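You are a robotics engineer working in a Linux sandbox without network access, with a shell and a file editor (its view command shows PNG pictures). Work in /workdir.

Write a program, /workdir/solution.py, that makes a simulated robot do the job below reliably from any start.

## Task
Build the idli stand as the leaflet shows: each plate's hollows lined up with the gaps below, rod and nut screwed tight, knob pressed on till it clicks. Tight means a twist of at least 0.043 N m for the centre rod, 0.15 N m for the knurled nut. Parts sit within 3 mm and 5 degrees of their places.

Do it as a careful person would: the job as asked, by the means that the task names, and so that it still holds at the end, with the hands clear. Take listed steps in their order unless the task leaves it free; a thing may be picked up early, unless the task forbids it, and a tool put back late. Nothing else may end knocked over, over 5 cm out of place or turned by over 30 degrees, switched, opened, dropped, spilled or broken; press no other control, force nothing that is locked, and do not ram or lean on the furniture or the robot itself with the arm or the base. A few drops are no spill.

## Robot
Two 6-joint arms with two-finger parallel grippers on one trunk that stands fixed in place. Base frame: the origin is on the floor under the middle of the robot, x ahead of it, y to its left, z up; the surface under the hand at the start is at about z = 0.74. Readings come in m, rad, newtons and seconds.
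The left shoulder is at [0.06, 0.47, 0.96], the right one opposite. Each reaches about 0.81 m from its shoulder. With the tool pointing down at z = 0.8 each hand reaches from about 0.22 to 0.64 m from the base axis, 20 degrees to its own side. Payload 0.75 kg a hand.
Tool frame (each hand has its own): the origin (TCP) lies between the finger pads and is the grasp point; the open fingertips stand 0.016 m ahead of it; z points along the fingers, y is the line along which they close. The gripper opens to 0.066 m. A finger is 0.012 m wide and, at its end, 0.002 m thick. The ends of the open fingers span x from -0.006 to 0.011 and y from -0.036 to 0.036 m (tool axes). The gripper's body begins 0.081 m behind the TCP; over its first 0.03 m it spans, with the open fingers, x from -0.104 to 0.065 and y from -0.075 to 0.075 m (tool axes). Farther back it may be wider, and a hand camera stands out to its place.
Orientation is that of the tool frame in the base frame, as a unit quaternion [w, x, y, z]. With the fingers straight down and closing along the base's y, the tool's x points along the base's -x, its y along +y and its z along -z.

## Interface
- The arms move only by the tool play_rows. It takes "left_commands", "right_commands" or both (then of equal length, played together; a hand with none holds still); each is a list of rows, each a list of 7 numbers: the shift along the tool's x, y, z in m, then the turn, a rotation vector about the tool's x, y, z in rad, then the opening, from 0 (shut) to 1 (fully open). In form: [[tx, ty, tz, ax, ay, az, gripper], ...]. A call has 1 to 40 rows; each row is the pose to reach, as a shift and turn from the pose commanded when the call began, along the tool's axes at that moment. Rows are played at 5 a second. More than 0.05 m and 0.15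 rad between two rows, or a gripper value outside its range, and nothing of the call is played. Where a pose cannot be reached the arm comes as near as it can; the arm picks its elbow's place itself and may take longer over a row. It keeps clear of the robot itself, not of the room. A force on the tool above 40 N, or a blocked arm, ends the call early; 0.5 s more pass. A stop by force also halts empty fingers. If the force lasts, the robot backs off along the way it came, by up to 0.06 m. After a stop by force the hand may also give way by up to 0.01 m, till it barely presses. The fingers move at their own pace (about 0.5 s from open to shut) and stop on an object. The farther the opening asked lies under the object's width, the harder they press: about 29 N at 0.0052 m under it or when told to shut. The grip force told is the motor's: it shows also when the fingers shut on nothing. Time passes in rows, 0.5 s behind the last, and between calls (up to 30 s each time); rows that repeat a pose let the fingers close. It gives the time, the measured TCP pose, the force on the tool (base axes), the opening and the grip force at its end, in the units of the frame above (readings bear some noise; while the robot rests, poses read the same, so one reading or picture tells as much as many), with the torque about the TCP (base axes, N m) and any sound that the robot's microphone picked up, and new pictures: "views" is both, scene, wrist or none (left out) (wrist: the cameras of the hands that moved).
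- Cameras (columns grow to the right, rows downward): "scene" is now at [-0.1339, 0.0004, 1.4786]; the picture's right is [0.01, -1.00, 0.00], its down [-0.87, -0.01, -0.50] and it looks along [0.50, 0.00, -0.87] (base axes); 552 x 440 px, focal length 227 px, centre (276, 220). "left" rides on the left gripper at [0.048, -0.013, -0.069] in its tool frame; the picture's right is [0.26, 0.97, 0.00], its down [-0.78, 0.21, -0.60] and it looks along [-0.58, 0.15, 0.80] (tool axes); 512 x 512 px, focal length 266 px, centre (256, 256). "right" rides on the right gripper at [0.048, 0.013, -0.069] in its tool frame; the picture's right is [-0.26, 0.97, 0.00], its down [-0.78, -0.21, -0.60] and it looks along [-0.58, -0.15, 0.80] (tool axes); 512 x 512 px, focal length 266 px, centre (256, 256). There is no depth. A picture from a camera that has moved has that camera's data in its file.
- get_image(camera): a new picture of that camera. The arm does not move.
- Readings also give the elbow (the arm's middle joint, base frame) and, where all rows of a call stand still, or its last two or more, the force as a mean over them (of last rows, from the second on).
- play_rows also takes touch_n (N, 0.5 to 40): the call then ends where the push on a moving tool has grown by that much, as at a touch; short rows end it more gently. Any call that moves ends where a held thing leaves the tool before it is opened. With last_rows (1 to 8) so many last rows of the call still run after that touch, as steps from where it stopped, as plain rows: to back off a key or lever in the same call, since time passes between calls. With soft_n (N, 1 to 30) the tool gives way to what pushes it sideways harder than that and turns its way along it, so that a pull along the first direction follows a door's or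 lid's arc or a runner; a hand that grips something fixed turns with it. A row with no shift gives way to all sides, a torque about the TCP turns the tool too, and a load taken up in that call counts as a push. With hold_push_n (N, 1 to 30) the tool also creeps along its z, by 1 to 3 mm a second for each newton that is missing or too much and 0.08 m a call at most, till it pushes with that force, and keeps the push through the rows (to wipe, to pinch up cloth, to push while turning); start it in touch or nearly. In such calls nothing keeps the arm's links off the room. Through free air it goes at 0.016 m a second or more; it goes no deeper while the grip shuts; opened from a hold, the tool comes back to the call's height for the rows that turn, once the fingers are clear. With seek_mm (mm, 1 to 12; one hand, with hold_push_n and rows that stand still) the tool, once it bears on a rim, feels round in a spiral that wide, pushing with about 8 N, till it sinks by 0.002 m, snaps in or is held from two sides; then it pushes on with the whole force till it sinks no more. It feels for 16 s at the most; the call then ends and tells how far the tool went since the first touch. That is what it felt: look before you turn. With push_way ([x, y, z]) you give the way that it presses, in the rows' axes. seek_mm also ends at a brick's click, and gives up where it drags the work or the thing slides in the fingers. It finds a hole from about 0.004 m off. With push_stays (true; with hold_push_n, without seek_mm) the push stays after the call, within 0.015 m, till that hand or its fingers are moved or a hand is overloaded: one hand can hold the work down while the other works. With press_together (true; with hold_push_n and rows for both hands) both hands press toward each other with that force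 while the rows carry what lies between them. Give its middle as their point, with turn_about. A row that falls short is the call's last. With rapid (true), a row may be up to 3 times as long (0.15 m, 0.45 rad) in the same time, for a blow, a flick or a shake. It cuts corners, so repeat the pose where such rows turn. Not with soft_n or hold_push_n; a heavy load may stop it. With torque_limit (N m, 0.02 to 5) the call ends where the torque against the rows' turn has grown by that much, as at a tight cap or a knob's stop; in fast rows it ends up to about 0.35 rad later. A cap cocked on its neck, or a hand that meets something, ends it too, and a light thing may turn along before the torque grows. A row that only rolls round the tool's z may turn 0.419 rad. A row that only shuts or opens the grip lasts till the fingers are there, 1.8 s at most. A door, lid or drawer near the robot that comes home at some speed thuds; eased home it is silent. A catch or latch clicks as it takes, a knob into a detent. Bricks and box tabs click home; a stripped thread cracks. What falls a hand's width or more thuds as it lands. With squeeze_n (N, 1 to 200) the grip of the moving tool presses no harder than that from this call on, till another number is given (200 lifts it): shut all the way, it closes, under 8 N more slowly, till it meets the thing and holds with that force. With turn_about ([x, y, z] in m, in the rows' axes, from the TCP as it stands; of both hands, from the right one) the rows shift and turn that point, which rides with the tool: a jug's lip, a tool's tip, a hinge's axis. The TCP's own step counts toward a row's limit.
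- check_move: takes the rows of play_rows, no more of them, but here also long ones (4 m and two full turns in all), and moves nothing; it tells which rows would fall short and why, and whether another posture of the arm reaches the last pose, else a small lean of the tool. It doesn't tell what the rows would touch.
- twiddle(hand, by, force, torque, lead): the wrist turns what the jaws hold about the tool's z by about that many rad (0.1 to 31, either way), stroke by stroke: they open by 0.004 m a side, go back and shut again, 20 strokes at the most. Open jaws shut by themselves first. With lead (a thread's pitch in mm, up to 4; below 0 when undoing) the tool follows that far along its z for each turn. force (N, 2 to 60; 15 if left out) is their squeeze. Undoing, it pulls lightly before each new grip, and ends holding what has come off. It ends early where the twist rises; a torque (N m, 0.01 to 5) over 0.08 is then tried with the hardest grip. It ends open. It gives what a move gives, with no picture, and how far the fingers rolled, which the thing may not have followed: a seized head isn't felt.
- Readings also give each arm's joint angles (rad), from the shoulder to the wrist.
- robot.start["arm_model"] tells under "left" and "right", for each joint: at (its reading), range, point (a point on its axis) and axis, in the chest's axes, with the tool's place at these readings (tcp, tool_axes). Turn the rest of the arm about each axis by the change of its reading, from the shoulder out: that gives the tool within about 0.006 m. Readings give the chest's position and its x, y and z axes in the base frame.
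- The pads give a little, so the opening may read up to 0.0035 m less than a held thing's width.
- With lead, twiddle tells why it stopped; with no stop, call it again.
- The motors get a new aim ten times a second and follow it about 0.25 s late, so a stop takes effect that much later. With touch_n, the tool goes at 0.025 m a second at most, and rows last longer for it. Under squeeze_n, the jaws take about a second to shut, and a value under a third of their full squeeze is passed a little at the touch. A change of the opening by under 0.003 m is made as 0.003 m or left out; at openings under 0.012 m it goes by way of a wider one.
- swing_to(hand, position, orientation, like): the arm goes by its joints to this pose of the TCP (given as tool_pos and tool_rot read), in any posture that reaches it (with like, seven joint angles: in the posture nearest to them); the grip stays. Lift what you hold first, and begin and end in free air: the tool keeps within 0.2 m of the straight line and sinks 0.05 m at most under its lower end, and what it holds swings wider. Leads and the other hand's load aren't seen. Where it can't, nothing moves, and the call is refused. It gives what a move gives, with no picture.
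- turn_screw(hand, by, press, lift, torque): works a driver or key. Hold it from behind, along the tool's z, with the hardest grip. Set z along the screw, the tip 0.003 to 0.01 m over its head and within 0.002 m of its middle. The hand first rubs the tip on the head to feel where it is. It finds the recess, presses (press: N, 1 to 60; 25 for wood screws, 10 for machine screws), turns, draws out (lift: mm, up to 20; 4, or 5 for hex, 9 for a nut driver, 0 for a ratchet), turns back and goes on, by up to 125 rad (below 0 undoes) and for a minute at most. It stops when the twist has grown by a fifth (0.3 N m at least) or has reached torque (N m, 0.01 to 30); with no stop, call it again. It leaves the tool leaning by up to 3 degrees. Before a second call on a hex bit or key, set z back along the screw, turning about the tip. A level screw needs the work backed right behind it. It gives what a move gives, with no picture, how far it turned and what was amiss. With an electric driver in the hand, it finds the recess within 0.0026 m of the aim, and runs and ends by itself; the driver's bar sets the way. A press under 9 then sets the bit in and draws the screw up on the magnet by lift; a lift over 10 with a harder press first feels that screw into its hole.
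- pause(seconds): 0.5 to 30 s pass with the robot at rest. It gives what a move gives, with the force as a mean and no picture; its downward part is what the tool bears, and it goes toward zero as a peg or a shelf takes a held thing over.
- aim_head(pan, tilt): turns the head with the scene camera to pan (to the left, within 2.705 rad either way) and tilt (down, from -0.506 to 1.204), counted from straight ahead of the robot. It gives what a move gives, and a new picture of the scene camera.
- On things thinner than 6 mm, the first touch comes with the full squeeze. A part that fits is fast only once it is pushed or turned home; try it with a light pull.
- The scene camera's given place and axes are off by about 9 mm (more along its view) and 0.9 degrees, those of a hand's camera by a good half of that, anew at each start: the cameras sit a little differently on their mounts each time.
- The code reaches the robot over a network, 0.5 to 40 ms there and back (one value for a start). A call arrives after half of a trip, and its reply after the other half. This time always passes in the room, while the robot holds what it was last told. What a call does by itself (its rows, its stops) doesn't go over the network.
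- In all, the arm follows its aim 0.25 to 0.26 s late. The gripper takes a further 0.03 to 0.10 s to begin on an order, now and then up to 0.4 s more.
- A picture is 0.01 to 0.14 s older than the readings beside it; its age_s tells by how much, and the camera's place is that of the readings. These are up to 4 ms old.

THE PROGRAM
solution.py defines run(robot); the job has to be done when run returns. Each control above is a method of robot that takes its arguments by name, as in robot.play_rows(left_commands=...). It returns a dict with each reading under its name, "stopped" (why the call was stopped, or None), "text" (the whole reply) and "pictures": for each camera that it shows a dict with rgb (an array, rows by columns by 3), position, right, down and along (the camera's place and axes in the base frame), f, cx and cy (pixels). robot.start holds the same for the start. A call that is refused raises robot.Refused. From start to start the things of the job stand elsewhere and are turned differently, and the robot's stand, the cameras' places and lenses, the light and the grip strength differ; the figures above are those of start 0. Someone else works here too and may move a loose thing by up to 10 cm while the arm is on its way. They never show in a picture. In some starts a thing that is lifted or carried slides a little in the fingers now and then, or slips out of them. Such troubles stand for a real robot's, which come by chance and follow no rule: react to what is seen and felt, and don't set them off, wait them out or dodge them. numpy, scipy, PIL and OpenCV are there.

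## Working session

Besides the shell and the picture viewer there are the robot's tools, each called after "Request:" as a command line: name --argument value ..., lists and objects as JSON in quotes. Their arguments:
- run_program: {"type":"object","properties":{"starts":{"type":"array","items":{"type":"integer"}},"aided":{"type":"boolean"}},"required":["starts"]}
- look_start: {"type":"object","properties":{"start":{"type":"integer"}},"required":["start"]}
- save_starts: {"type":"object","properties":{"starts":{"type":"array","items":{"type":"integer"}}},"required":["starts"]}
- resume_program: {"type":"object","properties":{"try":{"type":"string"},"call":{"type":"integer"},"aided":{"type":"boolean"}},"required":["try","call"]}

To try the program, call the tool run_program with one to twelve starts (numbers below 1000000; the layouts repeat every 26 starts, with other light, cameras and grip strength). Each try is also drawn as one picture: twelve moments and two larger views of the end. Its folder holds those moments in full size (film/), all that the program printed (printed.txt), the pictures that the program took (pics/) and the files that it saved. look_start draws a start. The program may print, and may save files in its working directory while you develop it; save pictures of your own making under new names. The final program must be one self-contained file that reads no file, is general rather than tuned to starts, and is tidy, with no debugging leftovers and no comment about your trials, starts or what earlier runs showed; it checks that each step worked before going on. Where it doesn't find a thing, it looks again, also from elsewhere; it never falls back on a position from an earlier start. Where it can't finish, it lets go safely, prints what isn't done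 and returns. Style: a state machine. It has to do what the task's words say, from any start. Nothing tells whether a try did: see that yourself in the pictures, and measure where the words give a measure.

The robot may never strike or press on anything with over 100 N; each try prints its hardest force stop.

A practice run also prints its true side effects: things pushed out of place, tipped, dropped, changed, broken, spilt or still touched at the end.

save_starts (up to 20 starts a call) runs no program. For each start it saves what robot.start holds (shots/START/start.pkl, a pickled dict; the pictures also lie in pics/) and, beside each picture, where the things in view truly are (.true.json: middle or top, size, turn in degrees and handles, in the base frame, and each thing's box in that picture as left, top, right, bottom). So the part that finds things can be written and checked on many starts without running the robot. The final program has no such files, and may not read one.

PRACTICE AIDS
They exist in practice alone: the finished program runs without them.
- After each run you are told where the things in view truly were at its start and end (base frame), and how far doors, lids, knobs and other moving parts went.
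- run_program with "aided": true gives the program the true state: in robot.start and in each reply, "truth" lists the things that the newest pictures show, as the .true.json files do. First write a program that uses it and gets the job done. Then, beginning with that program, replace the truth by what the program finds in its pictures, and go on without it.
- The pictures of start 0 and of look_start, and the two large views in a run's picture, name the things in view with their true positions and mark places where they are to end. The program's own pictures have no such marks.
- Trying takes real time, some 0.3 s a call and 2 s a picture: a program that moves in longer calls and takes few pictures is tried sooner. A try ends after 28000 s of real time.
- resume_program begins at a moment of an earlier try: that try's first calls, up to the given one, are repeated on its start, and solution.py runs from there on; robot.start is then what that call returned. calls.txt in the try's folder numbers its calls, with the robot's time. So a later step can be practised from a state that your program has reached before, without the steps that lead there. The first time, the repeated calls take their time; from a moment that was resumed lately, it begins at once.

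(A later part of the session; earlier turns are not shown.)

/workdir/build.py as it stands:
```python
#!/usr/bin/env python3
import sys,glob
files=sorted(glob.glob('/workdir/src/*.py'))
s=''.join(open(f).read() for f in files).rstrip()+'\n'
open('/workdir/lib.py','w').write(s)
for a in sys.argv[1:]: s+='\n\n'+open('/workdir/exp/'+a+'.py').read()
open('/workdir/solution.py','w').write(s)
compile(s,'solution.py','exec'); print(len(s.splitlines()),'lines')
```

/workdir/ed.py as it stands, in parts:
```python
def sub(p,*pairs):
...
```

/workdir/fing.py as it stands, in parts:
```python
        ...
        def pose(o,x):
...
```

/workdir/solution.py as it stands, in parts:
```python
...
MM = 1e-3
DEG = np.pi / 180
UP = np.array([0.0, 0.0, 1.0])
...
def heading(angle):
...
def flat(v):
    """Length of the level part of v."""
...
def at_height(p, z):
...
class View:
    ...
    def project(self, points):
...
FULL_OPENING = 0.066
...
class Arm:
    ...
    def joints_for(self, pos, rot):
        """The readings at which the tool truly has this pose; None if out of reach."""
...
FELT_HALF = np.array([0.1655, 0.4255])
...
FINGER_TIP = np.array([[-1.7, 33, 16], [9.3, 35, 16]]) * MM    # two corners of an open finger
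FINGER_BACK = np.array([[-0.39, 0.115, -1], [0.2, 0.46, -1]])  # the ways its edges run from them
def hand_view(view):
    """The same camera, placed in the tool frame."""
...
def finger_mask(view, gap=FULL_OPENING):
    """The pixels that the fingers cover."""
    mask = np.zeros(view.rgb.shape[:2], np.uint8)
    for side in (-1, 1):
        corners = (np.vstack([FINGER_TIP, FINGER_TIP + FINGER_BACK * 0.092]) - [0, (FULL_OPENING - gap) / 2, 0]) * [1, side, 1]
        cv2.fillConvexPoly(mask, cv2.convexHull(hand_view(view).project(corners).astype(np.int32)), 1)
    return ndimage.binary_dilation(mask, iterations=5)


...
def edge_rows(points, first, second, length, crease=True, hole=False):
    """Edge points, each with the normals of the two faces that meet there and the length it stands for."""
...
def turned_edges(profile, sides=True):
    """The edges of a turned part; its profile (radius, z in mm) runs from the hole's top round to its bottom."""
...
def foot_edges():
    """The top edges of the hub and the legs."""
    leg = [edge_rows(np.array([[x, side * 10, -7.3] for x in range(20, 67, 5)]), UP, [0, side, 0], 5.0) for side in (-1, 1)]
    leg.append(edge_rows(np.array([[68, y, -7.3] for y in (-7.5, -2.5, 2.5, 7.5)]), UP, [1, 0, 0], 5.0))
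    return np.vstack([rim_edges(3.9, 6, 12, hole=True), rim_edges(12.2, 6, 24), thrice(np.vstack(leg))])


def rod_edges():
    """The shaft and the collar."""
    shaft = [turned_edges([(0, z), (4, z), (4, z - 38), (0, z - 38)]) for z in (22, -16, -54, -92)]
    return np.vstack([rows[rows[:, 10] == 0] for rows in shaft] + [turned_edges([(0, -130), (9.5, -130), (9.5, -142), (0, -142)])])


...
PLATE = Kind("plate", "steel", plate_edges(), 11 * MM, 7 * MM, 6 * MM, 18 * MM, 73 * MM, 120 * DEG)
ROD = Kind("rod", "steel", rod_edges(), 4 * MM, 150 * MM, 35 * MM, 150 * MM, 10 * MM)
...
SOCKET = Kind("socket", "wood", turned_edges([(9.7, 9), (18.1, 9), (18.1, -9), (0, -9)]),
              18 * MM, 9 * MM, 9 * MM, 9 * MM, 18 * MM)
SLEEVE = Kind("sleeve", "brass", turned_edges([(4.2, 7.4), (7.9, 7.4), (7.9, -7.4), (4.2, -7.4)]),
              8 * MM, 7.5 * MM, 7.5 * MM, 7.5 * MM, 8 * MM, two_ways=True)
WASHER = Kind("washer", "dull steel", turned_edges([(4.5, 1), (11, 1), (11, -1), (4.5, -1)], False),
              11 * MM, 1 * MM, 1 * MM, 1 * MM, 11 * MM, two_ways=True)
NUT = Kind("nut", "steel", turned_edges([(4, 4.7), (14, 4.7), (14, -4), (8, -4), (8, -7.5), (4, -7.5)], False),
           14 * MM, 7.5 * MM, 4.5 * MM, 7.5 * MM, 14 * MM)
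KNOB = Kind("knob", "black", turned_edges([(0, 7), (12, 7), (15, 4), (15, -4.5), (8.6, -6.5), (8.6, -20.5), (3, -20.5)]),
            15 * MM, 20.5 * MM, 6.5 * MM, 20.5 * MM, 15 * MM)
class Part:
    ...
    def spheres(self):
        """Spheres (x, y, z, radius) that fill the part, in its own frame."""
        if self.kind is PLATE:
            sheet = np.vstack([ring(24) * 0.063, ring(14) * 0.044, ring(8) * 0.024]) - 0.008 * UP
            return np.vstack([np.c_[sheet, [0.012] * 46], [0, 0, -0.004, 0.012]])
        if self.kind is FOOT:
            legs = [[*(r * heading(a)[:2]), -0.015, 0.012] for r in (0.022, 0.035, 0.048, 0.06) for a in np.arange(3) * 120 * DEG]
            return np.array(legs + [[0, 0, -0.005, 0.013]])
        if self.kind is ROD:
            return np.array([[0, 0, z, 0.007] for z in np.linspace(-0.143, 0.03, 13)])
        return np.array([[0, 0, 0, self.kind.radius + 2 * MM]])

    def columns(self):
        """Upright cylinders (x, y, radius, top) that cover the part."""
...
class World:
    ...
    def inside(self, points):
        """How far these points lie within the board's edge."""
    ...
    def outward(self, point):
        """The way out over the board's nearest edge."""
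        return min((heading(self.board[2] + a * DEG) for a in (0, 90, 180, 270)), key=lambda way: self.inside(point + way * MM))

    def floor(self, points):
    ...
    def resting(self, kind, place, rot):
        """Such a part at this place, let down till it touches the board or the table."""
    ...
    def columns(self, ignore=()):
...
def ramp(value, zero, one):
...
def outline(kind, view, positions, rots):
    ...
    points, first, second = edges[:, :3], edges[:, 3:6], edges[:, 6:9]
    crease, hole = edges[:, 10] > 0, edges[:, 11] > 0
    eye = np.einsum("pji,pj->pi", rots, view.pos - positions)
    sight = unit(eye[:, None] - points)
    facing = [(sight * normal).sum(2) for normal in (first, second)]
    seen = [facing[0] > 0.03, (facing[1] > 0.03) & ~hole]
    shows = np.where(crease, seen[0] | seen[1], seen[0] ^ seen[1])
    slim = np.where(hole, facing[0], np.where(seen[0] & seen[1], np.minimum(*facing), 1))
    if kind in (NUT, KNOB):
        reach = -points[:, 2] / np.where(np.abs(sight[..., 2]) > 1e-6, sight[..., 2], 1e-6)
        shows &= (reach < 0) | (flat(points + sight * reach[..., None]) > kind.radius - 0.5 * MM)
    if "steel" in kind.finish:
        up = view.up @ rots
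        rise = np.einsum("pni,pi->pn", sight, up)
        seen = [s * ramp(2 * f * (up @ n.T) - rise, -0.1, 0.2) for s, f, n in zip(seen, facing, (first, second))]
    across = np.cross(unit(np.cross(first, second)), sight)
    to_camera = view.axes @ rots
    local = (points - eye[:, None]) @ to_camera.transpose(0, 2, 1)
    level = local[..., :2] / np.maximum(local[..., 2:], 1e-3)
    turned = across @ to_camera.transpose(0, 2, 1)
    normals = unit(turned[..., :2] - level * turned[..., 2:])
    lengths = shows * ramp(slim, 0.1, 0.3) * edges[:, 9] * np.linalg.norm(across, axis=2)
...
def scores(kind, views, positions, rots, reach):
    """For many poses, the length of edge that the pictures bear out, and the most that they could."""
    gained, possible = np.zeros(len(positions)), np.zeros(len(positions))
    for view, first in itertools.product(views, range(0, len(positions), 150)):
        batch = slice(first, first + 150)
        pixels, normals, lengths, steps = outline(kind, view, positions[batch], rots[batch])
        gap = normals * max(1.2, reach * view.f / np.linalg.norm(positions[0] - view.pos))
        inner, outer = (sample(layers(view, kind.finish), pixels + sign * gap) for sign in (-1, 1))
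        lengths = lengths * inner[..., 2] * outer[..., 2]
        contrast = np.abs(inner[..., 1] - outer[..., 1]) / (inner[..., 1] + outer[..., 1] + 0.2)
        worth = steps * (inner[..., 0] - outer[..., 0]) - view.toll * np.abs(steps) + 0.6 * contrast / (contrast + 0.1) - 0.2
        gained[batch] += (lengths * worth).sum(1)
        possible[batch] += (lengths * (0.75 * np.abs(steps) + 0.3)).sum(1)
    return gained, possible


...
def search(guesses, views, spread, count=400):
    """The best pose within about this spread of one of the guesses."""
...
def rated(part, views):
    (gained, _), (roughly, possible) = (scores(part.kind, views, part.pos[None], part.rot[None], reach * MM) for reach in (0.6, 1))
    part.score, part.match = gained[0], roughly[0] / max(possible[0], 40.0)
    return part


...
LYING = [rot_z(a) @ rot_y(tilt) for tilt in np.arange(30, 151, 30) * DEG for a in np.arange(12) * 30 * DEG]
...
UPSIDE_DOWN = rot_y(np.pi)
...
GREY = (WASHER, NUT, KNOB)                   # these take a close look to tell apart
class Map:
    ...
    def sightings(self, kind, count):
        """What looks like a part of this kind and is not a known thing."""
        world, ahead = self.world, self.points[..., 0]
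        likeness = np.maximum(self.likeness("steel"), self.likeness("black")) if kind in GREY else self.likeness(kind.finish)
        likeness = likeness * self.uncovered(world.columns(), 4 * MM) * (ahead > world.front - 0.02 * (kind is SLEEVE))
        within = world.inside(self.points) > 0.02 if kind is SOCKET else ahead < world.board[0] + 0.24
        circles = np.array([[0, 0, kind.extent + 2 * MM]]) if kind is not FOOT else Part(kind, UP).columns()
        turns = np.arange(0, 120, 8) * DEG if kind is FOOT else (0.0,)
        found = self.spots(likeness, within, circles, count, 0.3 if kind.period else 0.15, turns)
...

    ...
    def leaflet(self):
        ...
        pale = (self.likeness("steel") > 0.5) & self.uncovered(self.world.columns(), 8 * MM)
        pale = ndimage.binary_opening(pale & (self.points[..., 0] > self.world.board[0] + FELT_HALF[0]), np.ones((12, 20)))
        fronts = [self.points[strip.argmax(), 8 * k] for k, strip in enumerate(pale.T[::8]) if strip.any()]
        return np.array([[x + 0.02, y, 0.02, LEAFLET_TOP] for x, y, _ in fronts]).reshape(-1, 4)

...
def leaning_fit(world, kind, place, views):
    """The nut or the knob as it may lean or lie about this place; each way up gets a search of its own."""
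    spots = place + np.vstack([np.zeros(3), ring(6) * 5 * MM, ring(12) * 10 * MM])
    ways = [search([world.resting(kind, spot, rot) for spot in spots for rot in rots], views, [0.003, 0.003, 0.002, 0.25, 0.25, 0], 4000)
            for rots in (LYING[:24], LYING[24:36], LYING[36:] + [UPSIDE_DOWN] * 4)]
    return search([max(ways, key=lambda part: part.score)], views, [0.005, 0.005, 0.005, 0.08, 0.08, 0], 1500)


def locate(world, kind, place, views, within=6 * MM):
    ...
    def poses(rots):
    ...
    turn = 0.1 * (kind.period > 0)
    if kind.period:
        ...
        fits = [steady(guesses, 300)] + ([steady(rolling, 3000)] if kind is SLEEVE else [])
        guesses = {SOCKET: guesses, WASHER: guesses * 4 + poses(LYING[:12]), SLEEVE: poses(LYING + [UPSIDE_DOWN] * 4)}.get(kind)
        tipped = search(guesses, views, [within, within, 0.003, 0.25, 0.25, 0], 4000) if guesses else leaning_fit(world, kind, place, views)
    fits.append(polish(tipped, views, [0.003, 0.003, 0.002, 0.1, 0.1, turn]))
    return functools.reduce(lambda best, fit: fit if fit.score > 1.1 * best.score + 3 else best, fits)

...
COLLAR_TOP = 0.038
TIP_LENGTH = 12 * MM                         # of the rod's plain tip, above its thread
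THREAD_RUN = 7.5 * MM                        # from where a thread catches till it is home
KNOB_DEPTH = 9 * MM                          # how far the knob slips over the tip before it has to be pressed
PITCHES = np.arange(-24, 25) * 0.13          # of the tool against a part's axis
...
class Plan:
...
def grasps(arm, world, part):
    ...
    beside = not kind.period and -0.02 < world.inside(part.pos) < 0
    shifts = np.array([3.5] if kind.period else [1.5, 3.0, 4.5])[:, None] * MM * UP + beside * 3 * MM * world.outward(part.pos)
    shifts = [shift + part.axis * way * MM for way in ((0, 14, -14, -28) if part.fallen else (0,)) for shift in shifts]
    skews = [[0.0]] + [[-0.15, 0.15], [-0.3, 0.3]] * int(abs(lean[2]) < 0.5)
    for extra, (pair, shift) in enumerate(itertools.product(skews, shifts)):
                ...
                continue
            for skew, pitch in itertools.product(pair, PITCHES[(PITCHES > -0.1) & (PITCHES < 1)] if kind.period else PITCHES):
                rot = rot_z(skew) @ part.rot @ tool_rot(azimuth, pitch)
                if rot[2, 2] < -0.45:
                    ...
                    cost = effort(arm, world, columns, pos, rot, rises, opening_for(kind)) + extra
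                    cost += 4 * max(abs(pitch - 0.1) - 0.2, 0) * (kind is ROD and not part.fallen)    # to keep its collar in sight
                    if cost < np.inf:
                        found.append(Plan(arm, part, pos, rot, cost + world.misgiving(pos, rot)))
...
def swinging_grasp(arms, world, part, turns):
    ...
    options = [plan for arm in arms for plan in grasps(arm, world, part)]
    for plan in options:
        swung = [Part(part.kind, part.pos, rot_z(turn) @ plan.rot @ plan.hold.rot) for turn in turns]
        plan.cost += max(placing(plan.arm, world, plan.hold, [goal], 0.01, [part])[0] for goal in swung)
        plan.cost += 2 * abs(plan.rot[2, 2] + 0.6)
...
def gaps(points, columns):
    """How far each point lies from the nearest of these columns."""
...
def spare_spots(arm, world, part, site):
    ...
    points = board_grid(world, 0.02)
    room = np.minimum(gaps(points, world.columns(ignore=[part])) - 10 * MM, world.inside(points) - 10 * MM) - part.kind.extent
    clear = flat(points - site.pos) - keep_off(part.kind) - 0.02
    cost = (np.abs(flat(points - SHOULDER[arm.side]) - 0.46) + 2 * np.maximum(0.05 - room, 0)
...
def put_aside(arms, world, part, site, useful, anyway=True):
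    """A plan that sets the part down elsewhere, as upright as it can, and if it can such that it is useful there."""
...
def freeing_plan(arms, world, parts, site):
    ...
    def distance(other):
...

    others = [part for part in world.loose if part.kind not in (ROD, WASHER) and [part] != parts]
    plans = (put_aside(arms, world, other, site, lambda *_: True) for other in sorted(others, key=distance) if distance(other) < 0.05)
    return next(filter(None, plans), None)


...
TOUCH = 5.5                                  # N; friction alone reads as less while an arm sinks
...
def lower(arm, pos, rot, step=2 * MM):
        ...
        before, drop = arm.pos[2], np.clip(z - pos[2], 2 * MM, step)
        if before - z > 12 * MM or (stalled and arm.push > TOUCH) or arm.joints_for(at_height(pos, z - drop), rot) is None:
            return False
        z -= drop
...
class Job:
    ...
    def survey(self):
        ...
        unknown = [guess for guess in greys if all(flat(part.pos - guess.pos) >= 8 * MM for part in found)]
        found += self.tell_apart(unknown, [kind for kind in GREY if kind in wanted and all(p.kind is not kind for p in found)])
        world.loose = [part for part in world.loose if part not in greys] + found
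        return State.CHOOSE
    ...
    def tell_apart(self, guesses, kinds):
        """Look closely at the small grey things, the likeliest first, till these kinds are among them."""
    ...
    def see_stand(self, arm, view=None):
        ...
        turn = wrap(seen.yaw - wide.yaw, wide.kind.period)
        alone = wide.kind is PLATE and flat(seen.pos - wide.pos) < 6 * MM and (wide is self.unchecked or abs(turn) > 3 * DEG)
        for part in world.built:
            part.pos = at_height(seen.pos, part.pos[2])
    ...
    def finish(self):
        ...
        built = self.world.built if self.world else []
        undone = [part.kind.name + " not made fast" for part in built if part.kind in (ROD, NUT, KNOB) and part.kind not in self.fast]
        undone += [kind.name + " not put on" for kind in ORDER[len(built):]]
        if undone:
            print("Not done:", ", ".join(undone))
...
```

```bash
cd /workdir && cp -r src bak/src_063 && cat > /tmp/t.py <<'E'
from ed import *
sub('30','''    for side in (-1, 1):
        corners = (np.vstack([FINGER_TIP, FINGER_TIP + FINGER_BACK * 0.092]) - [0, (FULL_OPENING - gap) / 2, 0]) * [1, side, 1]
        cv2.fillConvexPoly(mask, cv2.convexHull(hand_view(view).project(corners).astype(np.int32)), 1)
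''','''    corners = np.vstack([FINGER_TIP, FINGER_TIP + FINGER_BACK * 0.092]) - [0, (FULL_OPENING - gap) / 2, 0]
    for side in (-1, 1):
        pixels = hand_view(view).project(corners * [1, side, 1])
        cv2.fillConvexPoly(mask, cv2.convexHull(pixels.astype(np.int32)), 1)
''')
sub('35','''    leg = [edge_rows(np.array([[x, side * 10, -7.3] for x in range(20, 67, 5)]), UP, [0, side, 0], 5.0) for side in (-1, 1)]
''','''    leg = [edge_rows(np.array([[x, side * 10, -7.3] for x in range(20, 67, 5)]), UP, [0, side, 0], 5.0)
           for side in (-1, 1)]
''','''    return np.vstack([rows[rows[:, 10] == 0] for rows in shaft] + [turned_edges([(0, -130), (9.5, -130), (9.5, -142), (0, -142)])])
''','''    collar = turned_edges([(0, -130), (9.5, -130), (9.5, -142), (0, -142)])
    return np.vstack([rows[rows[:, 10] == 0] for rows in shaft] + [collar])
''','''            legs = [[*(r * heading(a)[:2]), -0.015, 0.012] for r in (0.022, 0.035, 0.048, 0.06) for a in np.arange(3) * 120 * DEG]
''','''            legs = [[*(r * heading(a * DEG)[:2]), -0.015, 0.012]
                    for r in (0.022, 0.035, 0.048, 0.06) for a in (0, 120, 240)]
''','''        return min((heading(self.board[2] + a * DEG) for a in (0, 90, 180, 270)), key=lambda way: self.inside(point + way * MM))
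''','''        ways = [heading(self.board[2] + a * DEG) for a in (0, 90, 180, 270)]
        return min(ways, key=lambda way: self.inside(point + way * MM))
''')
sub('37','''        worth = steps * (inner[..., 0] - outer[..., 0]) - view.toll * np.abs(steps) + 0.6 * contrast / (contrast + 0.1) - 0.2
''','''        worth = steps * (inner[..., 0] - outer[..., 0]) - view.toll * np.abs(steps)
        worth += 0.6 * contrast / (contrast + 0.1) - 0.2
''','''    (gained, _), (roughly, possible) = (scores(part.kind, views, part.pos[None], part.rot[None], reach * MM) for reach in (0.6, 1))
''','''    """The part, with how well the pictures show it in this pose."""
    gained, _ = scores(part.kind, views, part.pos[None], part.rot[None], 0.6 * MM)
    roughly, possible = scores(part.kind, views, part.pos[None], part.rot[None], 1 * MM)
''')
sub('38','''        likeness = np.maximum(self.likeness("steel"), self.likeness("black")) if kind in GREY else self.likeness(kind.finish)
''','''        finishes = ("steel", "black") if kind in GREY else (kind.finish,)
        likeness = np.max([self.likeness(finish) for finish in finishes], axis=0)
''','''        pale = ndimage.binary_opening(pale & (self.points[..., 0] > self.world.board[0] + FELT_HALF[0]), np.ones((12, 20)))
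''','''        behind = self.points[..., 0] > self.world.board[0] + FELT_HALF[0]
        pale = ndimage.binary_opening(pale & behind, np.ones((12, 20)))
''','''    ways = [search([world.resting(kind, spot, rot) for spot in spots for rot in rots], views, [0.003, 0.003, 0.002, 0.25, 0.25, 0], 4000)
            for rots in (LYING[:24], LYING[24:36], LYING[36:] + [UPSIDE_DOWN] * 4)]
    return search([max(ways, key=lambda part: part.score)], views, [0.005, 0.005, 0.005, 0.08, 0.08, 0], 1500)
''','''    ways = [[world.resting(kind, spot, rot) for spot in spots for rot in rots]
            for rots in (LYING[:24], LYING[24:36], LYING[36:] + [UPSIDE_DOWN] * 4)]
    fits = [search(guesses, views, [0.003, 0.003, 0.002, 0.25, 0.25, 0], 4000) for guesses in ways]
    return search([max(fits, key=lambda part: part.score)], views, [0.005, 0.005, 0.005, 0.08, 0.08, 0], 1500)
''','''        guesses = {SOCKET: guesses, WASHER: guesses * 4 + poses(LYING[:12]), SLEEVE: poses(LYING + [UPSIDE_DOWN] * 4)}.get(kind)
        tipped = search(guesses, views, [within, within, 0.003, 0.25, 0.25, 0], 4000) if guesses else leaning_fit(world, kind, place, views)
''','''        if kind in (NUT, KNOB):
            tipped = leaning_fit(world, kind, place, views)
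        else:
            guesses = {SOCKET: guesses, WASHER: guesses * 4 + poses(LYING[:12])}.get(kind) or poses(LYING)
            tipped = search(guesses, views, [within, within, 0.003, 0.25, 0.25, 0], 4000)
''')
sub('45','''TIP_LENGTH = 12 * MM                         # of the rod's plain tip, above its thread
''','','''    shifts = np.array([3.5] if kind.period else [1.5, 3.0, 4.5])[:, None] * MM * UP + beside * 3 * MM * world.outward(part.pos)
    shifts = [shift + part.axis * way * MM for way in ((0, 14, -14, -28) if part.fallen else (0,)) for shift in shifts]
''','''    shifts = [(height * UP + way * part.axis + 3 * beside * world.outward(part.pos)) * MM
              for way in ((0, 14, -14, -28) if part.fallen else (0,))
              for height in ((3.5,) if kind.period else (1.5, 3.0, 4.5))]
    pitches = PITCHES[(PITCHES > -0.1) & (PITCHES < 1)] if kind.period else PITCHES
''','''itertools.product(pair, PITCHES[(PITCHES > -0.1) & (PITCHES < 1)] if kind.period else PITCHES):
''','''itertools.product(pair, pitches):
''','''                    cost += 4 * max(abs(pitch - 0.1) - 0.2, 0) * (kind is ROD and not part.fallen)    # to keep its collar in sight
''','''                    if kind is ROD and not part.fallen:
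                        cost += 4 * max(abs(pitch - 0.1) - 0.2, 0)      # to keep its collar in sight
''','''    room = np.minimum(gaps(points, world.columns(ignore=[part])) - 10 * MM, world.inside(points) - 10 * MM) - part.kind.extent
''','''    room = np.minimum(gaps(points, world.columns(ignore=[part])), world.inside(points)) - 10 * MM - part.kind.extent
''','''    others = [part for part in world.loose if part.kind not in (ROD, WASHER) and [part] != parts]
    plans = (put_aside(arms, world, other, site, lambda *_: True) for other in sorted(others, key=distance) if distance(other) < 0.05)
''','''    others = [part for part in world.loose if part.kind not in (ROD, WASHER) and [part] != parts]
    near = sorted((other for other in others if distance(other) < 0.05), key=distance)
    plans = (put_aside(arms, world, other, site, lambda *_: True) for other in near)
''','''        for plan in options:
            plan.cost += 3 * ramp(flat(plan.part.pos - site.pos), 0.15, 0.25)    # the nearest first, while the stand is low
''','''        for plan in options:                 # the nearest first, while the stand is low
            plan.cost += 3 * ramp(flat(plan.part.pos - site.pos), 0.15, 0.25)
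''')
sub('50','''        if before - z > 12 * MM or (stalled and arm.push > TOUCH) or arm.joints_for(at_height(pos, z - drop), rot) is None:
''','''        held_up = before - z > 12 * MM or (stalled and arm.push > TOUCH)
        if held_up or arm.joints_for(at_height(pos, z - drop), rot) is None:
''')
sub('60','''        found += self.tell_apart(unknown, [kind for kind in GREY if kind in wanted and all(p.kind is not kind for p in found)])
''','''        missing = [kind for kind in GREY if kind in wanted and all(part.kind is not kind for part in found)]
        found += self.tell_apart(unknown, missing)
''','''        alone = wide.kind is PLATE and flat(seen.pos - wide.pos) < 6 * MM and (wide is self.unchecked or abs(turn) > 3 * DEG)
''','''        unmoved = flat(seen.pos - wide.pos) < 6 * MM
        alone = wide.kind is PLATE and unmoved and (wide is self.unchecked or abs(turn) > 3 * DEG)
''','''        undone = [part.kind.name + " not made fast" for part in built if part.kind in (ROD, NUT, KNOB) and part.kind not in self.fast]
''','''        undone = [part.kind.name + " not made fast" for part in built
                  if part.kind in (ROD, NUT, KNOB) and part.kind not in self.fast]
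''')
E
python3 - < /tmp/t.py && ./build.py && awk 'length>122{print NR": "$0}' solution.py; diff <(cat bak/src_063/38*) <(cat src/38*) | head -60; cat sim.py | head -60
```

```text
2261 lines
58c58,59
<         likeness = np.maximum(self.likeness("steel"), self.likeness("black")) if kind in GREY else self.likeness(kind.finish)
---
>         finishes = ("steel", "black") if kind in GREY else (kind.finish,)
>         likeness = np.max([self.likeness(finish) for finish in finishes], axis=0)
83c84,85
<         pale = ndimage.binary_opening(pale & (self.points[..., 0] > self.world.board[0] + FELT_HALF[0]), np.ones((12, 20)))
---
>         behind = self.points[..., 0] > self.world.board[0] + FELT_HALF[0]
>         pale = ndimage.binary_opening(pale & behind, np.ones((12, 20)))
124c126
<     ways = [search([world.resting(kind, spot, rot) for spot in spots for rot in rots], views, [0.003, 0.003, 0.002, 0.25, 0.25, 0], 4000)
---
>     ways = [[world.resting(kind, spot, rot) for spot in spots for rot in rots]
126c128,129
<     return search([max(ways, key=lambda part: part.score)], views, [0.005, 0.005, 0.005, 0.08, 0.08, 0], 1500)
---
>     fits = [search(guesses, views, [0.003, 0.003, 0.002, 0.25, 0.25, 0], 4000) for guesses in ways]
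>     return search([max(fits, key=lambda part: part.score)], views, [0.005, 0.005, 0.005, 0.08, 0.08, 0], 1500)
155,156c158,162
<         guesses = {SOCKET: guesses, WASHER: guesses * 4 + poses(LYING[:12]), SLEEVE: poses(LYING + [UPSIDE_DOWN] * 4)}.get(kind)
<         tipped = search(guesses, views, [within, within, 0.003, 0.25, 0.25, 0], 4000) if guesses else leaning_fit(world, kind, place, views)
---
>         if kind in (NUT, KNOB):
>             tipped = leaning_fit(world, kind, place, views)
>         else:
>             guesses = {SOCKET: guesses, WASHER: guesses * 4 + poses(LYING[:12])}.get(kind) or poses(LYING)
>             tipped = search(guesses, views, [within, within, 0.003, 0.25, 0.25, 0], 4000)
from dv import *
from alltruth import things
PEG=np.array([(-.065,.185),(-.107,.235),(-.1,-.13),(-.1,-.18),(-.1,-.23),(.01,-.2),(.09,-.18)])
def mk(s):
    T=things(s); b=[t for t in T if 'board' in t['name']][0]; W=World(np.array([*b['centre'][:2],(b['yaw']+90)*DEG])); B=at_height(W.board,0)
    for t in T:
        if t is b: continue
        k=[k for n,k in KN.items() if n in t['name']][0]; c=np.array(t['centre']); y=t['yaw']*DEG
        p=Part(k,at_height(c,t['foot_top_z'][1]-k.above),rot_z(y+np.pi/2*(k is PLATE)-np.pi/2*(k is FOOT)))
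        if k is FOOT: p.pos+=.0135*heading(y+np.pi/2)
        if t['tilt']:
            d=c-B; out=np.array([np.sign(d[0]),0,0]) if abs(d[0])-.17>abs(d[1])-.43 else np.array([0,np.sign(d[1]),0])
            p.rot=rot_of(np.cross(UP,out)*t['tilt']*DEG)@p.rot; p.pos[2]=c[2]+.008*(k is PLATE)
            if k is KNOB: p.pos[2]=.747
        W.loose.append(p)
    EXTRA={3:(.676,-.113)}
    if s in EXTRA: W.loose.append(Part(SLEEVE,[*EXTRA[s],.748],rot_y(np.pi/2)))
    if not any(p.kind is WASHER for p in W.loose): W.loose.append(Part(WASHER,B+[0,-.135,.763]))
    W.posts=np.array([[*(B[:2]+p),.004,PEG_TOP] for p in PEG]+[[*(B[:2]+[-.1,.125]),.018,.77]]+[[max(.79,B[0]+.25),y,.02,1.03] for y in np.arange(-.1,.4,.02)])
    A=[]
    for h,sg in (('left',-1),('right',1)):
        M=np.array([[-.256*sg,.9667,0],[-.7753,-.2053*sg,-.5972],[-.5773,-.1532*sg,.8021]])
        a=fakearm(h,(np.zeros(6),np.zeros(6),(np.array([.0478,.0128*sg,-.0686]),M))); a.aim=PARKED.copy(); A.append(a)
    return W,A
def pitch(h): return np.arctan2(-h.rot[0,2],-h.rot[2,2])
def do(W,plan,rise=0):
    a=plan.arm; h=plan.hold; txt=f" {plan.part.kind.name[:2]}{a.side[0].upper()}{pitch(h):.1f}/{plan.cost:.1f}"+('' if plan.final else '*')
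    a.opening=a.gap=.066; q=a.joints_for(plan.pos+HOVER*UP,plan.rot)
    if route(a,W,q) is None: txt+='!r1'
    a.aim=q; W.loose.remove(plan.part); a.opening=a.gap=2*h.kind.radius
    pos,rot=tool_for(h,plan.goal); q=a.joints_for(pos+(rise+HOVER)*UP,rot); sp=h.spheres()
    if route(a,W,q,np.c_[h.pos+sp[:,:3]@h.rot.T,sp[:,3]]) is None: txt+='!r2'
    a.aim=q; (W.built if plan.final else W.loose).append(plan.goal); return txt
def sim(s):
    W,A=mk(s); t0=time.time(); foot=[p for p in W.loose if p.kind is FOOT][0]
    site=choose_site(A,W); line=f"{s} site{(site.pos[:2]*1e3).round().astype(int)} {[round(flat(site.pos-SHOULDER[h]),2).item() for h in SIDES]}"
    for _ in range(8):
        plan=clearing_plan(A,W,site)
        if not plan: break
        line+=do(W,plan)
    if any(crowds(p,site) for p in W.loose): line+=' NOCLEAR'
    line+=' |'
    for kind in ORDER:
        parts=[p for p in W.loose if p.kind is kind]
        goal,rise=(site,0) if kind is FOOT else seat(W.built,kind)
        if not parts: line+=' -'; W.built.append(goal); continue
        for _ in range(4):
            plan=fetch_plan(A,W,[p for p in W.loose if p.kind is kind],goal,rise,site)
            if plan is None: line+=' FAIL'+kind.name; W.built.append(goal); break
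            line+=do(W,plan,rise*plan.final)
            if plan.final: break
        else: W.built.append(goal)
        if kind is ROD:
            W.built[1].pos[2]-=.008; a=min(A,key=lambda a:flat(site.pos-SHOULDER[a.side]))
            try: p=swinging_grasp([a],W,Part(COLLAR,at_height(site.pos,.787)),[-COLLAR_TURN]); line+=' col%.1f/%.1f'%(pitch(p.hold),p.cost)
            except Trouble: line+=' FAILcollar'
    print(line,f'{time.time()-t0:.0f}s',flush=True)
if __name__=='__main__':
    for s in eval(sys.argv[1]): sim(s)
```

```bash
cd /workdir && ls runs/062_start79 runs/062_start79/film | head -40; cat verdict.py; tail -5 runs/062_start79/calls.txt | cut -c1-200
```

```text
runs/062_start79:
calls.txt
film
film.png
log.pkl
log.txt
pics
printed.txt
solution.py

runs/062_start79/film:
00_0s.png
01_40s.png
02_95s.png
03_198s.png
04_288s.png
05_450s.png
06_626s.png
07_980s.png
08_1158s.png
09_1359s.png
10_1674s.png
11_1931s.png
import pickle,sys,glob,re
def wrap(a,p=120): return (a+p/2)%p-p/2
for R in sorted(glob.glob('/workdir/runs/%s_*'%sys.argv[1]),key=lambda r:int(r.split('start')[-1])):
    try: D=pickle.load(open(R+'/log.pkl','rb'))
    except Exception as e: print(R,e); continue
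    last={}
    T=next((e['truth'] for e in D['views'][::-1] if e['truth']),[])
    foot=[t for t in T if 'foot' in t['name']]; P=sorted([t for t in T if 'plate' in t['name'] and t['centre'][2]>.785],key=lambda t:t['centre'][2])
    ys=[t['yaw'] for t in P]; txt=''
    if foot and ys: txt='p1-foot %.0f | '%wrap(ys[0]-foot[0]['yaw'])
    txt+=' '.join('%.0f'%wrap(b-a-60) for a,b in zip(ys,ys[1:]))
    for n in ('rod','nut','knob'): txt+=''.join(' %s %.0f'%(n,t['foot_top_z'][1]*1e3) for t in T if n in t['name'])
    L=open(R+'/log.txt').read().splitlines()
    print(R.split('/')[-1],txt,L[-1])
1048 1922.1 s play_rows
1049 1923.4 s play_rows
1050 1925.0 s play_rows
1051 1925.8 s swing_to
1052 1931.0 s play_rows
```

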